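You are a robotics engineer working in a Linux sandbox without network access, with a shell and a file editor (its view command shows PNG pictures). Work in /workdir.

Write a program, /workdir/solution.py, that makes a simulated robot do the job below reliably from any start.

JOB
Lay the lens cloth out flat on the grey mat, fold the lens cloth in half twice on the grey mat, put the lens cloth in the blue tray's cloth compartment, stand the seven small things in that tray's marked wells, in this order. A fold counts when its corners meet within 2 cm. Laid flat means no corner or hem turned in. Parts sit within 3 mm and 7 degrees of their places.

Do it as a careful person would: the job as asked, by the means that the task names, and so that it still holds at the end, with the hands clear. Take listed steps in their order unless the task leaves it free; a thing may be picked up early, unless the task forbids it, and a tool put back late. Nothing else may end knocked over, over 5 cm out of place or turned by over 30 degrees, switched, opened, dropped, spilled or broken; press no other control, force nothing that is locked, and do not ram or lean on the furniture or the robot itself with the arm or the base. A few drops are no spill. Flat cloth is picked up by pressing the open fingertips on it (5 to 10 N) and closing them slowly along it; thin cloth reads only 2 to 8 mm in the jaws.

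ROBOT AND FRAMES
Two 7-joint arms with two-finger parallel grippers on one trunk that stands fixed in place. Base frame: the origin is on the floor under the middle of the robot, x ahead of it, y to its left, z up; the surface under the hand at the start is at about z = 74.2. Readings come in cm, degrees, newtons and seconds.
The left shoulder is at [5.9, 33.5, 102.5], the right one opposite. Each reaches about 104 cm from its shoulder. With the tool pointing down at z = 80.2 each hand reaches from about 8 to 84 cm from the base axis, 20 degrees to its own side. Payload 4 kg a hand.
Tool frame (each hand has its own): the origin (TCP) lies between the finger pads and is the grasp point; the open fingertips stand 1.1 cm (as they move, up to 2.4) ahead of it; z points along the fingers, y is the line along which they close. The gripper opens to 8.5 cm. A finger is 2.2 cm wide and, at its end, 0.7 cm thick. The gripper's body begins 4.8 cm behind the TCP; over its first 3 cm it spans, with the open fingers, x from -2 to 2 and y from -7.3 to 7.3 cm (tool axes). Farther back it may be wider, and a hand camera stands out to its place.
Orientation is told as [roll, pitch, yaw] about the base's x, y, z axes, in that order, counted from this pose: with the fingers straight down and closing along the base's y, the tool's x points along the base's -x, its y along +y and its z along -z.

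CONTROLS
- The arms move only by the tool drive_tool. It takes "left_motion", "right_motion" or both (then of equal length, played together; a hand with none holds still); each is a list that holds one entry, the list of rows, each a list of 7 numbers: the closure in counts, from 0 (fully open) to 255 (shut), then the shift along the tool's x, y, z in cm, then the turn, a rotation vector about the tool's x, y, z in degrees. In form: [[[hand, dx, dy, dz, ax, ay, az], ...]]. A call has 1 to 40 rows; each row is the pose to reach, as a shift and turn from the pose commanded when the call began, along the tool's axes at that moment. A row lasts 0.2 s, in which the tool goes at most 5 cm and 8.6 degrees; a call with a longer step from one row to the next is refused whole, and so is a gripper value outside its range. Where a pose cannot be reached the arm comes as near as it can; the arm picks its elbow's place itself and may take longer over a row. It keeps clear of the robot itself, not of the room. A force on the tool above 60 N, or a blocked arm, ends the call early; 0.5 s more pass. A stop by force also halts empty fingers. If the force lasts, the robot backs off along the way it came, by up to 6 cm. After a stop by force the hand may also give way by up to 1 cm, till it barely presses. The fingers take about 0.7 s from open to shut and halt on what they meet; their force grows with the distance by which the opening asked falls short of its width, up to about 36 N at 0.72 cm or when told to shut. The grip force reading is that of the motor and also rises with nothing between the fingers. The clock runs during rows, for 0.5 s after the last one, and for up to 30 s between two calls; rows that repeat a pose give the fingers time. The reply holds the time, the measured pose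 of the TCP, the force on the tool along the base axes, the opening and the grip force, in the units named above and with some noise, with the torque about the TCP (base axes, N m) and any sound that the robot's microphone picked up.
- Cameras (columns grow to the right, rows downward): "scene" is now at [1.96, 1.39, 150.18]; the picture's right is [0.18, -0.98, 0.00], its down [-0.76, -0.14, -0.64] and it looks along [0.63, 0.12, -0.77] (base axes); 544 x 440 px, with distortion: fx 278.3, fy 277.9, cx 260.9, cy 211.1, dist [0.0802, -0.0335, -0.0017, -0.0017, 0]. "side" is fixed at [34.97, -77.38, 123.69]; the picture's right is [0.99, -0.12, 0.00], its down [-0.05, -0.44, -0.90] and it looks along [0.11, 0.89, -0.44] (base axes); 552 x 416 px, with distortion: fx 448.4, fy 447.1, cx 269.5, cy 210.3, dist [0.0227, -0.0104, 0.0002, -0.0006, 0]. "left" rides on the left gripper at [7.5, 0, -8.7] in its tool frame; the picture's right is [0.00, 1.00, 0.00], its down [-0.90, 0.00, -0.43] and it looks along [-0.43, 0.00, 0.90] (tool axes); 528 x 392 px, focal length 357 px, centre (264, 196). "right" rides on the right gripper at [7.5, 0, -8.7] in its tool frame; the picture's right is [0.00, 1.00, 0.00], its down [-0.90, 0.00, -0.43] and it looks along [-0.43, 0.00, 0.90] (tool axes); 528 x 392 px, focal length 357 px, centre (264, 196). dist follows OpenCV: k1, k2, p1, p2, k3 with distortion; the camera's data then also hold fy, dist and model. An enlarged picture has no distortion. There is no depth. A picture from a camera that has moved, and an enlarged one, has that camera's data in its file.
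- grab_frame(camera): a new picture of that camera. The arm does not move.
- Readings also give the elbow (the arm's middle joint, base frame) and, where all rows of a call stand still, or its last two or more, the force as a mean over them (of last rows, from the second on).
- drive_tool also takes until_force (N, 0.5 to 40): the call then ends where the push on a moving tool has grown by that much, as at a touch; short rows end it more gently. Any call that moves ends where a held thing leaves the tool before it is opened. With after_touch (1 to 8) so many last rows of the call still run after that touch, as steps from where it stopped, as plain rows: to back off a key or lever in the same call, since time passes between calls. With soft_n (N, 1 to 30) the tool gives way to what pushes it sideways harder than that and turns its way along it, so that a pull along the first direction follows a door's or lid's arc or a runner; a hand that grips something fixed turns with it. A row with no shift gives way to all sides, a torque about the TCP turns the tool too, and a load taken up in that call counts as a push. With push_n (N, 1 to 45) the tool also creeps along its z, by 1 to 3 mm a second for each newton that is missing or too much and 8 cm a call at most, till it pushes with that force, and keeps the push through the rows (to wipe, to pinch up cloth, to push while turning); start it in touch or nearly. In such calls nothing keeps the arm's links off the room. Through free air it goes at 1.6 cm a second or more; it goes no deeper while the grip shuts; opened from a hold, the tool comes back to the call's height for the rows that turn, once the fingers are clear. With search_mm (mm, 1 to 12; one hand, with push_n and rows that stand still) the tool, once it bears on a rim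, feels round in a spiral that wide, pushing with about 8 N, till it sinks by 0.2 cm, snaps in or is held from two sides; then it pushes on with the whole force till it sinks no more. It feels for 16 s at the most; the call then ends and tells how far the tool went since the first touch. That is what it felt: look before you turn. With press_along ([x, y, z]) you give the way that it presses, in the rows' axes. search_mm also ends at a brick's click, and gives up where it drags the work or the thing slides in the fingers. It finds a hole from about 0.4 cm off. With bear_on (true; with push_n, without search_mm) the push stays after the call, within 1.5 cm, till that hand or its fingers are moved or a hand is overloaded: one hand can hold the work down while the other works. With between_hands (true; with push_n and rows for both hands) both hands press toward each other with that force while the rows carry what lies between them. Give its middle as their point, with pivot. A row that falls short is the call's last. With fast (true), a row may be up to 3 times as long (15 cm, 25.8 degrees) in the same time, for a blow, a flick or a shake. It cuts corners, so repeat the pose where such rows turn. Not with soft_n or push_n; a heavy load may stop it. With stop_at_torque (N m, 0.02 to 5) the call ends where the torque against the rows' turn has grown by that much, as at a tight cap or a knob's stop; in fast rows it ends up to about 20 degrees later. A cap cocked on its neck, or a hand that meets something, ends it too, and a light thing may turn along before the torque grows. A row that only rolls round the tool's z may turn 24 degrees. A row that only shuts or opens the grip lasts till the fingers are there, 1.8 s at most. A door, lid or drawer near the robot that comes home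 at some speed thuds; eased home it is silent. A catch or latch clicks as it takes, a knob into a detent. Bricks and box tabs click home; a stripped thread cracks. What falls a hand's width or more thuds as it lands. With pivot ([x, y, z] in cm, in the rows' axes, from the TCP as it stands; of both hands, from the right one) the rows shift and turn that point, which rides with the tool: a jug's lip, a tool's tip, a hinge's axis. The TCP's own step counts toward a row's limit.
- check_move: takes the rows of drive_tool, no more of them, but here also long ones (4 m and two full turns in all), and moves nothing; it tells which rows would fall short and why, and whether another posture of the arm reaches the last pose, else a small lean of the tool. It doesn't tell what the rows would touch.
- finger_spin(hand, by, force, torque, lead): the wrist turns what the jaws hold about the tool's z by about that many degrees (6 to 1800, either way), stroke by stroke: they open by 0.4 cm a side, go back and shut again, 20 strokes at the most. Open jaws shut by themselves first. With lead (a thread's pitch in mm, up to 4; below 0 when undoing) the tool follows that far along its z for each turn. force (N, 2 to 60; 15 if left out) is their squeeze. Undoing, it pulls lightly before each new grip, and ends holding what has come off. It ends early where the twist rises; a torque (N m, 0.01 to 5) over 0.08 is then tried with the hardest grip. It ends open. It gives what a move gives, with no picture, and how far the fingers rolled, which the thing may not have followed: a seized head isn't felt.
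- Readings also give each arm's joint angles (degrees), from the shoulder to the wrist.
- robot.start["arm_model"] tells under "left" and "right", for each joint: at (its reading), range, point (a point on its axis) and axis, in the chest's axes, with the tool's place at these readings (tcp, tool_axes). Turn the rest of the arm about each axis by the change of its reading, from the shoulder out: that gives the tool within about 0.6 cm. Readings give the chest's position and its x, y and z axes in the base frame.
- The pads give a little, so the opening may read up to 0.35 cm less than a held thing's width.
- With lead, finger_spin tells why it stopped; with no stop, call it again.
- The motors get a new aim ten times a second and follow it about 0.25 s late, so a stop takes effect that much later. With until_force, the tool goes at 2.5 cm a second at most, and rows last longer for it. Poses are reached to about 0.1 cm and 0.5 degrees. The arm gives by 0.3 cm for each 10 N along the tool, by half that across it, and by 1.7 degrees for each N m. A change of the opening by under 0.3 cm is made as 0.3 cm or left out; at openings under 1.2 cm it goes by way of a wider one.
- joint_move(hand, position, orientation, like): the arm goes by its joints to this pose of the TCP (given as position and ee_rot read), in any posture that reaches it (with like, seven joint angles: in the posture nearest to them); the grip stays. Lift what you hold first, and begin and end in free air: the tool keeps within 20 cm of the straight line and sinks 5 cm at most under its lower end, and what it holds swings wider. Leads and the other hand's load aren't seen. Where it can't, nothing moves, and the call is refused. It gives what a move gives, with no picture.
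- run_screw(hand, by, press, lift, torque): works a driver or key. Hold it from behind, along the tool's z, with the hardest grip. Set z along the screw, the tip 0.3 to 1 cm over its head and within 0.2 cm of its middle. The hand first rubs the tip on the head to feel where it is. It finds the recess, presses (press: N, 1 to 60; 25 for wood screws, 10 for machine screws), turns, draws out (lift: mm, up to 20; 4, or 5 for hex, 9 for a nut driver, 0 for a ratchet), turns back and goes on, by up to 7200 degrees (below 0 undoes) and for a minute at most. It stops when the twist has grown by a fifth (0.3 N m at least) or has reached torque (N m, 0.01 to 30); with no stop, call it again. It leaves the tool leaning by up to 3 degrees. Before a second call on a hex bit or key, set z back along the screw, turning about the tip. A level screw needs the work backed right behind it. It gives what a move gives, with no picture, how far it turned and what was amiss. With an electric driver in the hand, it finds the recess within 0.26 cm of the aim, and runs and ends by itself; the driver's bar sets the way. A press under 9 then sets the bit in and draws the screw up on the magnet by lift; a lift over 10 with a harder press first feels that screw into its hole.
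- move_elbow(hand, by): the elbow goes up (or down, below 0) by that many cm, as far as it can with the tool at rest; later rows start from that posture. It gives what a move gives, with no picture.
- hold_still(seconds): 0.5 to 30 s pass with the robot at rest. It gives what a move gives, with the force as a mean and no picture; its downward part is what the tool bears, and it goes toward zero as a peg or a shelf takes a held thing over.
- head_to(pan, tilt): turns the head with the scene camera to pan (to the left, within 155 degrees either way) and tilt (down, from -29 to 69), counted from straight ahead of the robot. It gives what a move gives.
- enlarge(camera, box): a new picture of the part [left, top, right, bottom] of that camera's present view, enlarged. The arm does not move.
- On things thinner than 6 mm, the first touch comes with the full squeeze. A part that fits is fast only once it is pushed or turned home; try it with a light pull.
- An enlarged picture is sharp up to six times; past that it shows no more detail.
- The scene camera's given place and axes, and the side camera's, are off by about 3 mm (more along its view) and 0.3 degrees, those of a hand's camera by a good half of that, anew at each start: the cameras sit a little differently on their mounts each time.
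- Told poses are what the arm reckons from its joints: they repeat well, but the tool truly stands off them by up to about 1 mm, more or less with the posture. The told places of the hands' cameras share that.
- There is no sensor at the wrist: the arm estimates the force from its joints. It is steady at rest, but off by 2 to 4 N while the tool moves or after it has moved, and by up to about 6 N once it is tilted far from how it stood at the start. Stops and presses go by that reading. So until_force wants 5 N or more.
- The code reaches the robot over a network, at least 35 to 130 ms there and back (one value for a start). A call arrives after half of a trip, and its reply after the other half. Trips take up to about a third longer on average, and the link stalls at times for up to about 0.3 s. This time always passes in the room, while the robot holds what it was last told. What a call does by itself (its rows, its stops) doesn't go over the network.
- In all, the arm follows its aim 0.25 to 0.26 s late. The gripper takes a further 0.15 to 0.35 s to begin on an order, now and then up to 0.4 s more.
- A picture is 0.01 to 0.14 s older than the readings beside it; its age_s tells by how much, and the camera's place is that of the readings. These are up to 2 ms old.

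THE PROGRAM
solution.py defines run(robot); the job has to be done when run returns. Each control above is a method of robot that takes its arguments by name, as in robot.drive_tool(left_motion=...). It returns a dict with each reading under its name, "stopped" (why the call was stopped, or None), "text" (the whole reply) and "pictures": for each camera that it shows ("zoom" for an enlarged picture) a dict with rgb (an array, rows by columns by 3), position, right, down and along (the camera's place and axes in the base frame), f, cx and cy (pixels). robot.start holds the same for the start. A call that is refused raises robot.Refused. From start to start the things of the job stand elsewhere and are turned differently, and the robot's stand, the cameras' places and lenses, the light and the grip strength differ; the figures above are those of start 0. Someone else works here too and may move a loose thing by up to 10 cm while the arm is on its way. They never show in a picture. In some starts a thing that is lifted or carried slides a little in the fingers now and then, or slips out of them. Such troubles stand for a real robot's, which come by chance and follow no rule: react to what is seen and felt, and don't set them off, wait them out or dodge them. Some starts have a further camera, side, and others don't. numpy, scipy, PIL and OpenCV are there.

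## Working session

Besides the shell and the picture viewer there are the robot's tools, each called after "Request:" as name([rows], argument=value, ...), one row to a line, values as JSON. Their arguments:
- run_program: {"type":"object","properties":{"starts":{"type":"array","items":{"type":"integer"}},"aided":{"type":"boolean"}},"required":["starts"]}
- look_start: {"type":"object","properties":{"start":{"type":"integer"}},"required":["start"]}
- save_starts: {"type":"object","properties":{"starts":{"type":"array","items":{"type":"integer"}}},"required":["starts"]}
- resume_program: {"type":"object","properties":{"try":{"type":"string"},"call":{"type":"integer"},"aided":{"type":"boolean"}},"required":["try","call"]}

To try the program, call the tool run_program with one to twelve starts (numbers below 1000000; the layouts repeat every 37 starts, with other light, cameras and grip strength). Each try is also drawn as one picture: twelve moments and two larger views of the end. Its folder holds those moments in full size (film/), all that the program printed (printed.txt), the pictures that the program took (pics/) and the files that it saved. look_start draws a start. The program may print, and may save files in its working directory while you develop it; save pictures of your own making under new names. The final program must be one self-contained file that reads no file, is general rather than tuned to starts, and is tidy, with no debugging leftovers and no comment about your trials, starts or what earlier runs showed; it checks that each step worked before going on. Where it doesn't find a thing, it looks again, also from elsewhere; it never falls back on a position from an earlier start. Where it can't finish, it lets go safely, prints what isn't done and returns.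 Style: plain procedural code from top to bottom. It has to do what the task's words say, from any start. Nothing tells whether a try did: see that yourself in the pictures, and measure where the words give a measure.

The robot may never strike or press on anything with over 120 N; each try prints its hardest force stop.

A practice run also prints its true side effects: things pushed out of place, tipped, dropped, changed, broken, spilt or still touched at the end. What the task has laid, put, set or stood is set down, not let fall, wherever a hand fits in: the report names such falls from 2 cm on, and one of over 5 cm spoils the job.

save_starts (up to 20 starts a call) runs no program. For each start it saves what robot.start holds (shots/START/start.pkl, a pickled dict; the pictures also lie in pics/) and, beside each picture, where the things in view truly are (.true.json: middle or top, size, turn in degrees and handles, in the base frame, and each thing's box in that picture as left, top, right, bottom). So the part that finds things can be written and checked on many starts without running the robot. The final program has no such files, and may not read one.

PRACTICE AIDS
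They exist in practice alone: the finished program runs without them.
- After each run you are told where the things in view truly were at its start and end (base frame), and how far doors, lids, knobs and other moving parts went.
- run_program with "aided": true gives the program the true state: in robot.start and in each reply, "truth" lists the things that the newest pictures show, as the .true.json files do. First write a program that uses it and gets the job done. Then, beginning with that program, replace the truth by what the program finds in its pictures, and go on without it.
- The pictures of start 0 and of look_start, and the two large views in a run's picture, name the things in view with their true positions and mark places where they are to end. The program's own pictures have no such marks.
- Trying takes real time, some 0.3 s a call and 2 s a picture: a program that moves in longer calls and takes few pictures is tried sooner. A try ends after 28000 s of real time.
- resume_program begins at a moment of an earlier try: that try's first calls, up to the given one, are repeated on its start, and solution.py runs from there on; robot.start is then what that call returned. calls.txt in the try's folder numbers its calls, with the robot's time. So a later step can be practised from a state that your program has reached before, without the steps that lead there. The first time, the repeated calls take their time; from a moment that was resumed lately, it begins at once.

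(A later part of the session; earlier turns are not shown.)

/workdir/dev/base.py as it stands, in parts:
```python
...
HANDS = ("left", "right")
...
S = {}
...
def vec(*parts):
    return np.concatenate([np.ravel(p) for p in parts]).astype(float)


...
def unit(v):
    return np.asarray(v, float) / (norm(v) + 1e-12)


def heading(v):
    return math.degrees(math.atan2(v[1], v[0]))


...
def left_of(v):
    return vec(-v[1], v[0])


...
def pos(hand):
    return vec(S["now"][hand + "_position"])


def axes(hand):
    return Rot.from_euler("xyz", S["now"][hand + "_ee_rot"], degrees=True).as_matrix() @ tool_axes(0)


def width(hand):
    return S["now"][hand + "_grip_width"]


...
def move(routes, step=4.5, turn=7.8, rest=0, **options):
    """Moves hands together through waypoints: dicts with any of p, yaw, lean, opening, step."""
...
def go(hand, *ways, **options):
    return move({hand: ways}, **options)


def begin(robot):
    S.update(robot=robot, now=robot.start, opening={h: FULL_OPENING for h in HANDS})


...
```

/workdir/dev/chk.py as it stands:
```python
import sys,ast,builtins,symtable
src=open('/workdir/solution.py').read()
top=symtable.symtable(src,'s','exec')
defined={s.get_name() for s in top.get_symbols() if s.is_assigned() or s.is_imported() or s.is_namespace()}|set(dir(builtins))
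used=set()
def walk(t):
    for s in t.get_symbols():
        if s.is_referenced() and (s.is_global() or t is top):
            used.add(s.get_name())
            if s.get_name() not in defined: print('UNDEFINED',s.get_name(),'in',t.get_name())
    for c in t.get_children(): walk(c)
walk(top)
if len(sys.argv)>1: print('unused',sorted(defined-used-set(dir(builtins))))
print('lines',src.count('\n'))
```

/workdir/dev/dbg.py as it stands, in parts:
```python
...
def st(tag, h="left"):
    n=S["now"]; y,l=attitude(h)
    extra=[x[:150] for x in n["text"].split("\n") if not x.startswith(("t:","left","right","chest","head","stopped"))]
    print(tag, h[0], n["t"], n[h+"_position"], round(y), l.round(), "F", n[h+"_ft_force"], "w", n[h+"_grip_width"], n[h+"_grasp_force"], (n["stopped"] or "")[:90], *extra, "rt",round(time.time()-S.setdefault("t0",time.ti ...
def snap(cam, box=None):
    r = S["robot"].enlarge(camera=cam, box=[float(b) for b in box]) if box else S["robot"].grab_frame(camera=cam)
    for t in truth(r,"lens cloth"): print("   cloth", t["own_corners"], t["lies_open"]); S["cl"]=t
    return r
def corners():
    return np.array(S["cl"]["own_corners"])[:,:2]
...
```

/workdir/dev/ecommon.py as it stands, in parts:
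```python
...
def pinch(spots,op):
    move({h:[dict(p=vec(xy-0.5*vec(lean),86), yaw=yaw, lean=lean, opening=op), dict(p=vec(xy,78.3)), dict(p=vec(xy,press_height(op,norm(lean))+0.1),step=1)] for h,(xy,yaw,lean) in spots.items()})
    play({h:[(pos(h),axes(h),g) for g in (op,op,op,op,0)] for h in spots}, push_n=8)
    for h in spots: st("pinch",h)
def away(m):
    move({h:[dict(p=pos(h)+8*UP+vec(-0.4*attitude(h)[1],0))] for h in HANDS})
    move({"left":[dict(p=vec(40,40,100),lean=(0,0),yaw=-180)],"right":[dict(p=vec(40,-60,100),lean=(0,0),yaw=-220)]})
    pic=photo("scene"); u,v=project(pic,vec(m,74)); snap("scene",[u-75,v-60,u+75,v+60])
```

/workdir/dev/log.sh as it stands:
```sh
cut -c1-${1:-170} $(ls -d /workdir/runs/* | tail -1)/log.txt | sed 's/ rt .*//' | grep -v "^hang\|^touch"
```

```bash
cd /workdir; sh dev/log.sh; python3 dev/sheet.py last 'pics/*zoom.png' 4 400 -8:
```

```text
   cloth [[44.0, -19.0, 74.9], [44.9, 10.6, 74.3], [45.1, 11.3, 74.3], [43.9, -18.3, 74.3]] 0.5
pinch r 217.3 [58.2, -3.99, 76.77] -180 [-0. -0.] F [-1.0, -0.6, 8.1] w 0.24 10.5 
   cloth [[47.0, -17.3, 75.4], [46.5, 8.0, 74.4], [45.9, 11.2, 74.9], [45.1, -18.2, 74.8]] 0.43
up r 220.4 [56.86, -3.81, 89.56] -180 [24. -0.] F [-0.5, -0.9, 1.7] w 0.24 8.6 
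   cloth [[51.5, -12.2, 74.5], [52.2, 2.7, 74.4], [52.7, 6.8, 74.8], [50.5, -13.3, 74.6]] 0.21
   cloth [[51.5, -12.2, 74.5], [52.2, 2.7, 74.4], [52.7, 6.8, 74.8], [50.5, -13.2, 74.6]] 0.21
   cloth [[51.5, -12.2, 74.4], [52.2, 2.7, 74.4], [52.7, 6.8, 74.8], [50.5, -13.2, 74.5]] 0.21
   cloth [[51.5, -12.2, 74.4], [52.2, 2.7, 74.4], [52.7, 6.8, 74.8], [50.5, -13.2, 74.5]] 0.21
regrip l 230.1 [47.15, -3.78, 82.99] -360 [40. -0.] F [-0.5, -0.8, -0.5] w 0.16 26.7 
apex r 232.1 [58.0, -3.87, 90.89] -180 [-3.  0.] F [-1.3, 1.5, 0.9] w 0.24 8.8 
apex l 232.1 [46.13, -3.89, 90.33] -360 [16.  0.] F [-0.7, -0.9, -0.7] w 0.16 27.3 
   cloth [[52.8, -10.3, 75.4], [47.0, -2.6, 78.0], [51.5, 4.8, 74.9], [51.9, -10.5, 74.3]] 0.16
   cloth [[53.4, -4.9, 74.4], [47.5, -4.8, 74.3], [53.3, 2.6, 74.3], [52.8, -5.0, 74.2]] 0.24
   cloth [[53.4, -4.9, 74.4], [47.5, -4.8, 74.3], [53.3, 2.6, 74.3], [52.8, -5.0, 74.2]] 0.24
/workdir/runs/022_start27 8
```

View /tmp/a.png

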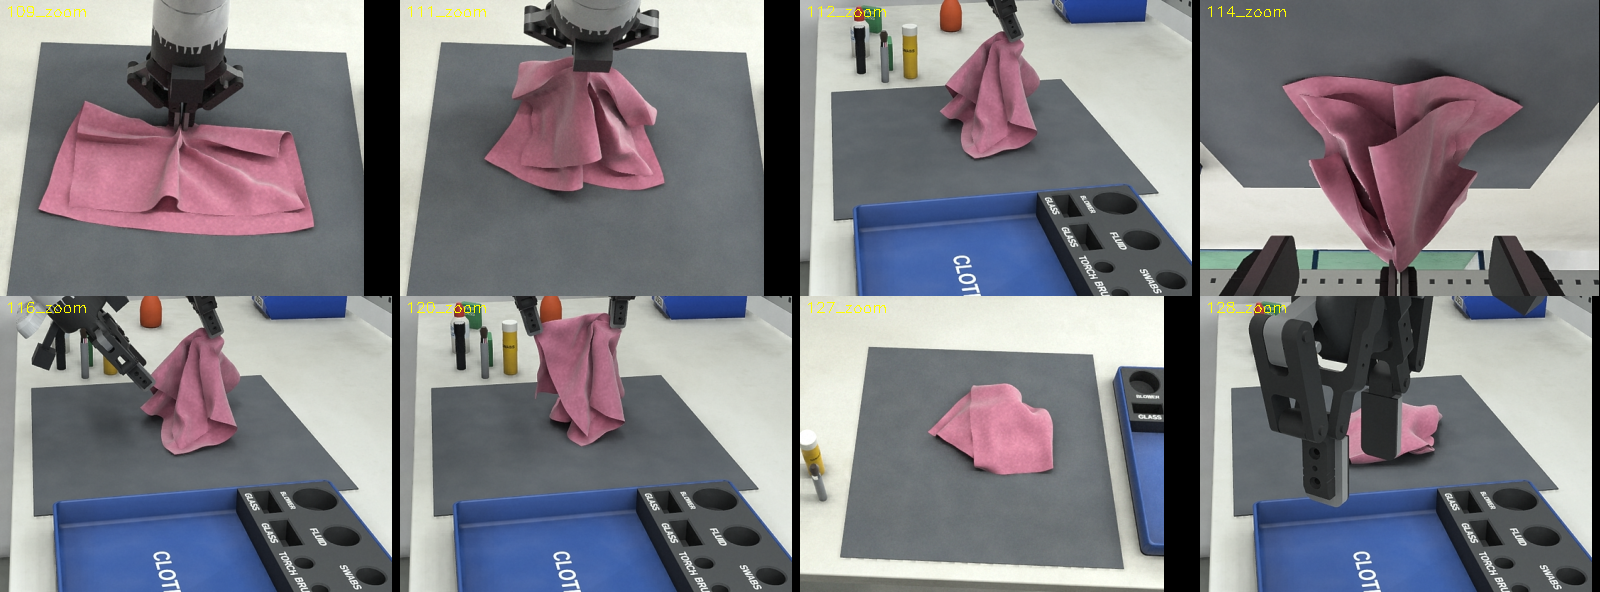

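```bash
cd /workdir; cat > dev/e18.py <<'EOF'
BOX=[170,130,450,340]
def run(robot):
    begin(robot)
    S["opening"]={h:width(h) for h in HANDS}
    snap("scene"); m=vec(51.5,-5.5); op=6
    cs=corners(); c=cs.mean(0); v=unit(cs[[1,2]].mean(0)-cs[[0,3]].mean(0)); u=-left_of(v); turn=heading(u)
    A,B="right","left"
    at={A:c+u*(14.9-0.6),B:c+u*1.3}
    pinch({A:(at[A],-180+turn,-10*u),B:(at[B],-360+turn,14*u)},op); snap("side",[220,210,420,360])
    def P(h,x,s,z): return vec(at[h]+u*x+v*s,76.9+z)
    move({A:[dict(p=P(A,-0.3,0,4),lean=2*u,step=1.5),dict(p=P(A,-1,0,12),lean=14*u,step=1.5),dict(p=P(A,-1,0,22),lean=14*u,step=1.5)],B:[dict(p=P(B,0,0,0.5),lean=26*u),dict(p=P(B,0.5,0,6.5),lean=38*u),dict(p=P(B,0.5,0,16.5))]},rest=2); st("up",A); st("up",B); snap("side",BOX)
    go(B,dict(opening=5),rest=5); snap("side",BOX); snap(B,[114,105,414,330])
    go(B,dict(p=pos(B)+1.5*axes(B)[:,2],step=1.5),rest=1)
    go(B,dict(opening=0)); st("regrip",B); snap("side",BOX)
    move({A:[dict(p=P(A,0,0,15),lean=-10*u,step=1.5)],B:[dict(p=P(B,0,0,13.8),lean=14*u,step=1.5)]},rest=2); st("apex",A); st("apex",B); snap("side",BOX)
    dz={A:0,B:-1.0}
    move({h:[dict(p=P(h,0,s,max(z+dz[h],0.4)),step=1.5) for s,z in ((7,14),(4,11),(-2,6),(-6,2),(-11,0.6))] for h in HANDS})
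    move({h:[dict(opening=5)] for h in HANDS},rest=4)
    away(m); snap("side",BOX)
EOF
cat dev/base.py dev/cam.py dev/dbg.py dev/ecommon.py dev/e18.py > solution.py; python3 dev/chk.py
```

```text
lines 310
```

Request:
resume_program(try="021_start27", call=75, aided=true)

```text
start 27: the program ran to its end; ended at 243 s after 21 calls; force stops 0; side effects: none; picture: runs/023_start27/film.png
truly, at the start (base frame, cm): lens cloth middle [64.8, 20.8, 76.1], its own corners [[60.7, 30.7, 74.1], [64.8, 21.4, 74.0], [73.8, 11.3, 74.1], [58.7, 16.5, 74.1]], 22% lying open; grey mat top [51.5, -5.5, 74.2], turned -90.0 degrees; blue tray's cloth compartment top [44.8, -37.5, 74.4], turned -90.0 degrees; air blower middle [56.9, 44.4, 79.2], turned 161.0 degrees; lens fluid bottle middle [38.1, 30.9, 78.6], turned 35.0 degrees; swab tube middle [45.8, 18.6, 78.5], turned 61.0 degrees; pen torch middle [37.7, 21.9, 78.1], turned -108.0 degrees; lens brush middle [41.4, 17.1, 78.4], turned -83.0 degrees; cover glass box middle [42.4, 24.3, 76.5], turned -92.0 degrees; cover glass box middle [40.8, 45.9, 76.5], turned 142.0 degrees; lens care tray middle [50.0, -37.5, 75.7], turned -90.0 degrees
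truly, at the end (base frame, cm): lens cloth middle [49.8, -5.1, 75.3], its own corners [[43.9, -4.3, 74.3], [45.3, -1.3, 74.6], [45.2, 11.0, 75.5], [44.0, -18.3, 74.5]], 35% lying open; grey mat top [51.5, -5.5, 74.2], turned -90.0 degrees; blue tray's cloth compartment top [44.8, -37.5, 74.4], turned -90.0 degrees; air blower middle [56.9, 44.4, 79.2], turned 161.0 degrees; lens fluid bottle middle [38.1, 30.9, 78.6], turned 35.0 degrees; swab tube middle [45.8, 18.6, 78.5], turned 61.0 degrees; pen torch middle [37.7, 21.9, 78.1], turned -108.0 degrees; lens brush middle [41.4, 17.1, 78.4], turned -83.0 degrees; cover glass box middle [42.4, 24.3, 76.5], turned -92.0 degrees; cover glass box middle [40.8, 45.9, 76.5], turned 142.0 degrees; lens care tray middle [50.0, -37.5, 75.7], turned -90.0 degrees
```

```bash
cd /workdir; sh dev/log.sh; python3 dev/sheet.py last 'pics/*zoom.png' 4 400 -8:
```

```text
   cloth [[44.0, -19.0, 74.9], [44.9, 10.6, 74.3], [45.1, 11.3, 74.3], [43.9, -18.3, 74.3]] 0.5
pinch r 216.5 [59.12, -4.45, 76.74] -182 [-10.   1.] F [0.8, 1.8, 7.0] w 0.0 21.8 
pinch l 216.5 [46.29, -3.84, 76.9] -362 [14. -0.] F [-0.3, 2.1, 8.0] w 0.24 26.6 
   cloth [[41.3, -15.1, 74.7], [43.2, 7.1, 74.3], [45.1, 11.3, 74.6], [44.0, -18.3, 74.7]] 0.49
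up r 220.7 [57.7, -4.25, 98.48] -182 [13. -1.] F [-0.9, -0.2, 1.2] w 0.0 21.2 
up l 220.7 [46.17, -3.96, 92.89] -362 [37. -1.] F [0.4, -1.1, 0.4] w 0.24 27.2 
   cloth [[45.8, -2.4, 78.7], [47.4, -2.3, 79.6], [45.2, 11.1, 75.2], [44.0, -18.3, 74.6]] 0.27
   cloth [[44.0, -4.3, 74.4], [45.3, -1.2, 74.5], [45.2, 11.0, 75.4], [44.0, -18.3, 74.5]] 0.35
   cloth [[44.0, -4.3, 74.4], [45.3, -1.2, 74.5], [45.2, 11.0, 75.4], [44.0, -18.3, 74.5]] 0.35
regrip l 225.9 [47.07, -3.98, 91.74] -362 [37. -1.] F [-0.4, -0.2, 0.4] w 0.0 21.9 
   cloth [[44.0, -4.3, 74.4], [45.3, -1.2, 74.5], [45.2, 11.0, 75.4], [44.0, -18.3, 74.5]] 0.35
apex r 227.9 [58.85, -4.4, 91.94] -182 [-10.   0.] F [0.0, 2.0, 2.0] w 0.0 21.3 
apex l 227.9 [45.77, -3.93, 90.73] -362 [14. -1.] F [-0.7, 0.0, -0.1] w 0.0 22.0 
   cloth [[44.0, -4.3, 74.4], [45.3, -1.2, 74.5], [45.2, 11.0, 75.4], [44.0, -18.3, 74.5]] 0.35
   cloth [[43.9, -4.3, 74.3], [45.3, -1.3, 74.6], [45.2, 11.0, 75.5], [44.0, -18.3, 74.5]] 0.35
   cloth [[43.9, -4.3, 74.3], [45.3, -1.3, 74.6], [45.2, 11.0, 75.5], [44.0, -18.3, 74.5]] 0.35
/workdir/runs/023_start27 8
```

View /tmp/a.png

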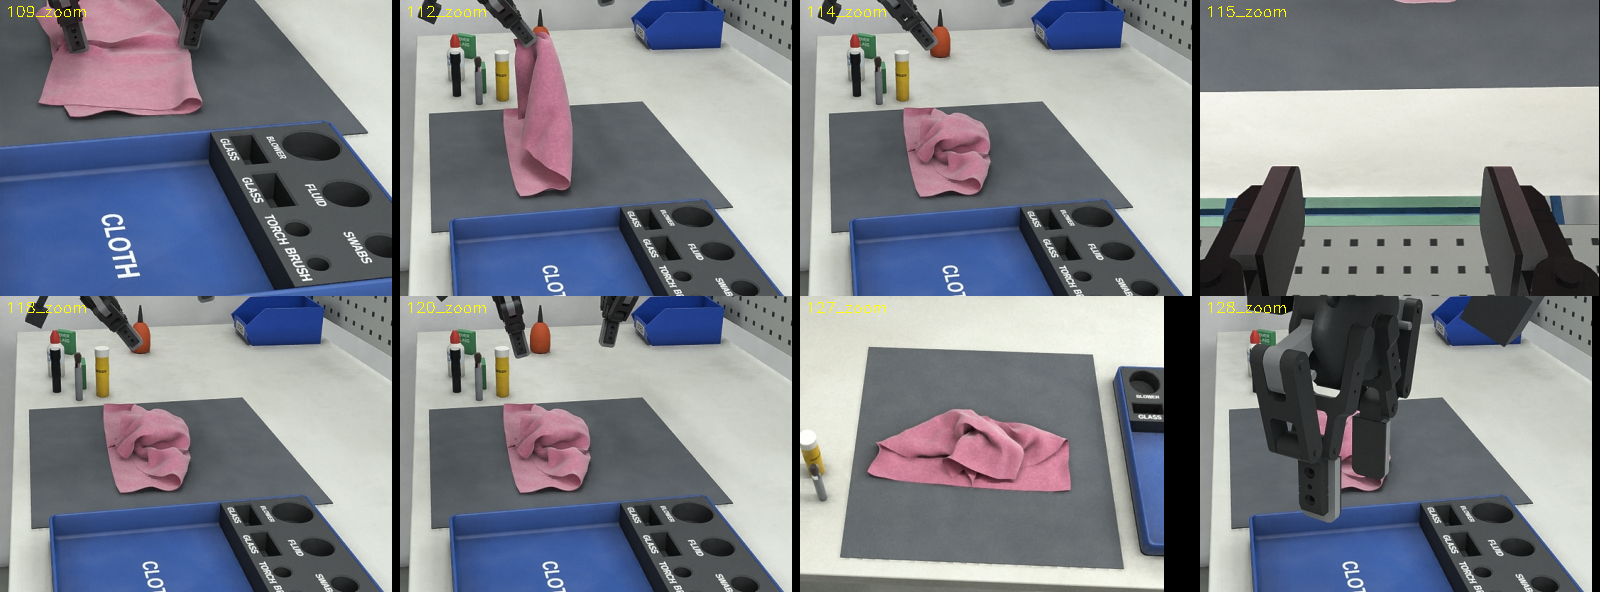

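```bash
cd /workdir; ls; ls dev; ls runs; wc -l dev/*.py; cat dev/base.py
```

```text
dev
pics
runs
shots
solution.py
start0
summ.py
base.py
cam.py
chk.py
dbg.py
e1.py
e10.py
e11.py
e12.py
e13.py
e14.py
e15.py
e16.py
e17.py
e18.py
e2.py
e3.py
e4.py
e5.py
e6.py
e7.py
e8.py
e9.py
ecommon.py
lib.py
log.sh
sheet.py
truths.py
003_start0
004_start0
005_start1
005_start3
006_start1
006_start11
006_start16
006_start27
006_start3
006_start4
007_start27
008_start27
009_start27
010_start27
011_start27
012_start27
013_start27
014_start27
015_start27
016_start27
017_start27
018_start27
019_start27
020_start27
021_start27
022_start27
023_start27
  177 dev/base.py
   65 dev/cam.py
   14 dev/chk.py
   25 dev/dbg.py
   21 dev/e1.py
   19 dev/e10.py
   27 dev/e11.py
   27 dev/e12.py
   21 dev/e13.py
   23 dev/e14.py
   15 dev/e15.py
   27 dev/e16.py
   20 dev/e17.py
   19 dev/e18.py
   28 dev/e2.py
   49 dev/e3.py
   84 dev/e4.py
   25 dev/e5.py
   41 dev/e6.py
   39 dev/e7.py
   42 dev/e8.py
   32 dev/e9.py
   24 dev/ecommon.py
  242 dev/lib.py
   20 dev/sheet.py
    9 dev/truths.py
 1135 total
import math

import cv2
import numpy as np
from scipy import ndimage, optimize
from scipy.spatial.transform import Rotation as Rot

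HANDS = ("left", "right")
OTHER = {"left": "right", "right": "left"}
SHOULDER = {"left": np.array([6.0, 33.0, 102.5]), "right": np.array([6.0, -33.0, 102.5])}
WRIST_TO_TCP = 30.95
ARM_SPAN = 71.0
FULL_OPENING = 8.53
UP = np.array([0.0, 0.0, 1.0])
S = {}


# ---------------------------------------------------------------- geometry

def vec(*parts):
    return np.concatenate([np.ravel(p) for p in parts]).astype(float)


def norm(v):
    return float(np.linalg.norm(v))


def unit(v):
    return np.asarray(v, float) / (norm(v) + 1e-12)


def heading(v):
    return math.degrees(math.atan2(v[1], v[0]))


def toward(degrees):
    return vec(math.cos(math.radians(degrees)), math.sin(math.radians(degrees)))


def left_of(v):
    return vec(-v[1], v[0])


def wrap(degrees, period=360.0):
    return (degrees + period / 2) % period - period / 2


def tool_axes(yaw, lean=(0.0, 0.0)):
    """Tool axes for a yaw and a lean (a level vector in degrees: where the fingers point)."""
    tilt = Rot.from_rotvec([lean[1], -lean[0], 0.0], degrees=True)
    return (tilt * Rot.from_euler("z", yaw, degrees=True)).as_matrix() @ np.diag([-1.0, 1.0, -1.0])


def angle_between(a, b):
    return math.degrees(math.acos(np.clip((np.trace(a.T @ b) - 1) / 2, -1, 1)))


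# ---------------------------------------------------------------- arms

def note(reply):
    S["now"] = reply
    return reply


def pos(hand):
    return vec(S["now"][hand + "_position"])


def axes(hand):
    return Rot.from_euler("xyz", S["now"][hand + "_ee_rot"], degrees=True).as_matrix() @ tool_axes(0)


def width(hand):
    return S["now"][hand + "_grip_width"]


def bearing(hand, p):
    return heading(p[:2] - SHOULDER[hand][:2])


def attitude(hand):
    """Present yaw (unwound as the wrist joint stands) and lean."""
    R = axes(hand)
    lean = unit(R[:2, 2]) * math.degrees(math.acos(np.clip(-R[2, 2], -1, 1)))
    yaw = heading(-(tool_axes(0) @ tool_axes(0, lean).T @ R)[:, 0])
    wrist = S["now"][hand + "_joint angles"][6]
    expected = bearing(hand, pos(hand)) - 180 + (wrist if hand == "right" else -wrist)
    return expected + wrap(yaw - expected), lean


def wrist_yaw(hand, p, yaw):
    """The same yaw, unwound into the wrist's range at p."""
    middle = bearing(hand, p) - 180
    return middle + wrap(yaw - middle)


def lean_to_reach(hand, p, lean=(0.0, 0.0)):
    """The lean, with as much more of it away from the shoulder as the arm needs to get to p."""
    out = toward(bearing(hand, p))

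    def excess(more):
        total = vec(lean) + more * out
        a = math.radians(norm(total))
        return norm(p - WRIST_TO_TCP * vec(math.sin(a) * unit(total), -math.cos(a)) - SHOULDER[hand]) - ARM_SPAN

    if excess(0) <= 0:
        return vec(lean)
    most = max(80 - norm(lean), 1.0)
    return vec(lean) + out * (most if excess(most) > 0 else optimize.brentq(excess, 0, most, xtol=0.01))


def counts(opening):
    return float(np.clip(255 * (1 - opening / FULL_OPENING), 0, 255))


def play(paths, **options):
    """Plays rows given per hand as (position, axes, opening) in the base frame."""
    for first in range(0, len(next(iter(paths.values()))), 40):
        motions = {}
        for hand, path in paths.items():
            p0, R0 = pos(hand), axes(hand)
            motions[hand + "_motion"] = [[
                [counts(g), *vec(R0.T @ (p - p0), Rot.from_matrix(R0.T @ R).as_rotvec(degrees=True)).tolist()]
                for p, R, g in path[first:first + 40]]]
            S["opening"][hand] = path[first:first + 40][-1][2]
        reply = note(S["robot"].drive_tool(**motions, **options))
        if reply["stopped"]:
            break
    return reply


def move(routes, step=4.5, turn=7.8, rest=0, **options):
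    """Moves hands together through waypoints: dicts with any of p, yaw, lean, opening, step."""
    at = {h: dict(zip(("yaw", "lean"), attitude(h)), p=pos(h), opening=S["opening"][h]) for h in routes}
    paths = {h: [] for h in routes}

    def between(h, a, b, t):
        p = a["p"] + t * (b["p"] - a["p"])
        lean = lean_to_reach(h, p, a["lean"] + t * (b["lean"] - a["lean"]))
        return p, tool_axes(a["yaw"] + t * (b["yaw"] - a["yaw"]), lean), b["opening"]

    for ways in zip(*routes.values()):
        to = {h: {**at[h], "step": step, **way} for h, way in zip(routes, ways)}
        ts = np.linspace(0, 1, 41)
        effort = np.zeros(40)
        for h in routes:
            to[h]["p"], to[h]["lean"] = vec(to[h]["p"]), vec(to[h]["lean"])
            poses = [between(h, at[h], to[h], t) for t in ts]
            effort = np.maximum(effort, [max(norm(b[0] - a[0]) / to[h]["step"], angle_between(a[1], b[1]) / turn, 1e-6)
                                         for a, b in zip(poses, poses[1:])])
        done = vec(0, np.cumsum(effort))
        for t in np.interp(np.linspace(0, done[-1], math.ceil(done[-1]) + 1)[1:], done, ts):
            for h in routes:
                paths[h].append(between(h, at[h], to[h], t))
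        at = to
    return play({h: path + [path[-1]] * rest for h, path in paths.items()}, **options)


def go(hand, *ways, **options):
    return move({hand: ways}, **options)


def begin(robot):
    S.update(robot=robot, now=robot.start, opening={h: FULL_OPENING for h in HANDS})


def settle_posture(hand, p, yaw):
    """Goes by the joints to an upright, elbow-up posture."""
    side = 1 if hand == "right" else -1
    b = bearing(hand, p)
    like = [side * b, 20, 0, 85, 0, 75, side * wrap(yaw - b + 180)]
    note(S["robot"].joint_move(hand=hand, position=p.tolist(), orientation=[0, 0, wrap(yaw)], like=like))


def tip_ahead(opening):
    """How far the fingertips stand ahead of the TCP."""
    return 2.4 - 5.7 * (0.9945 - math.sqrt(1 - (opening / 11.4 - 0.1045) ** 2))
```

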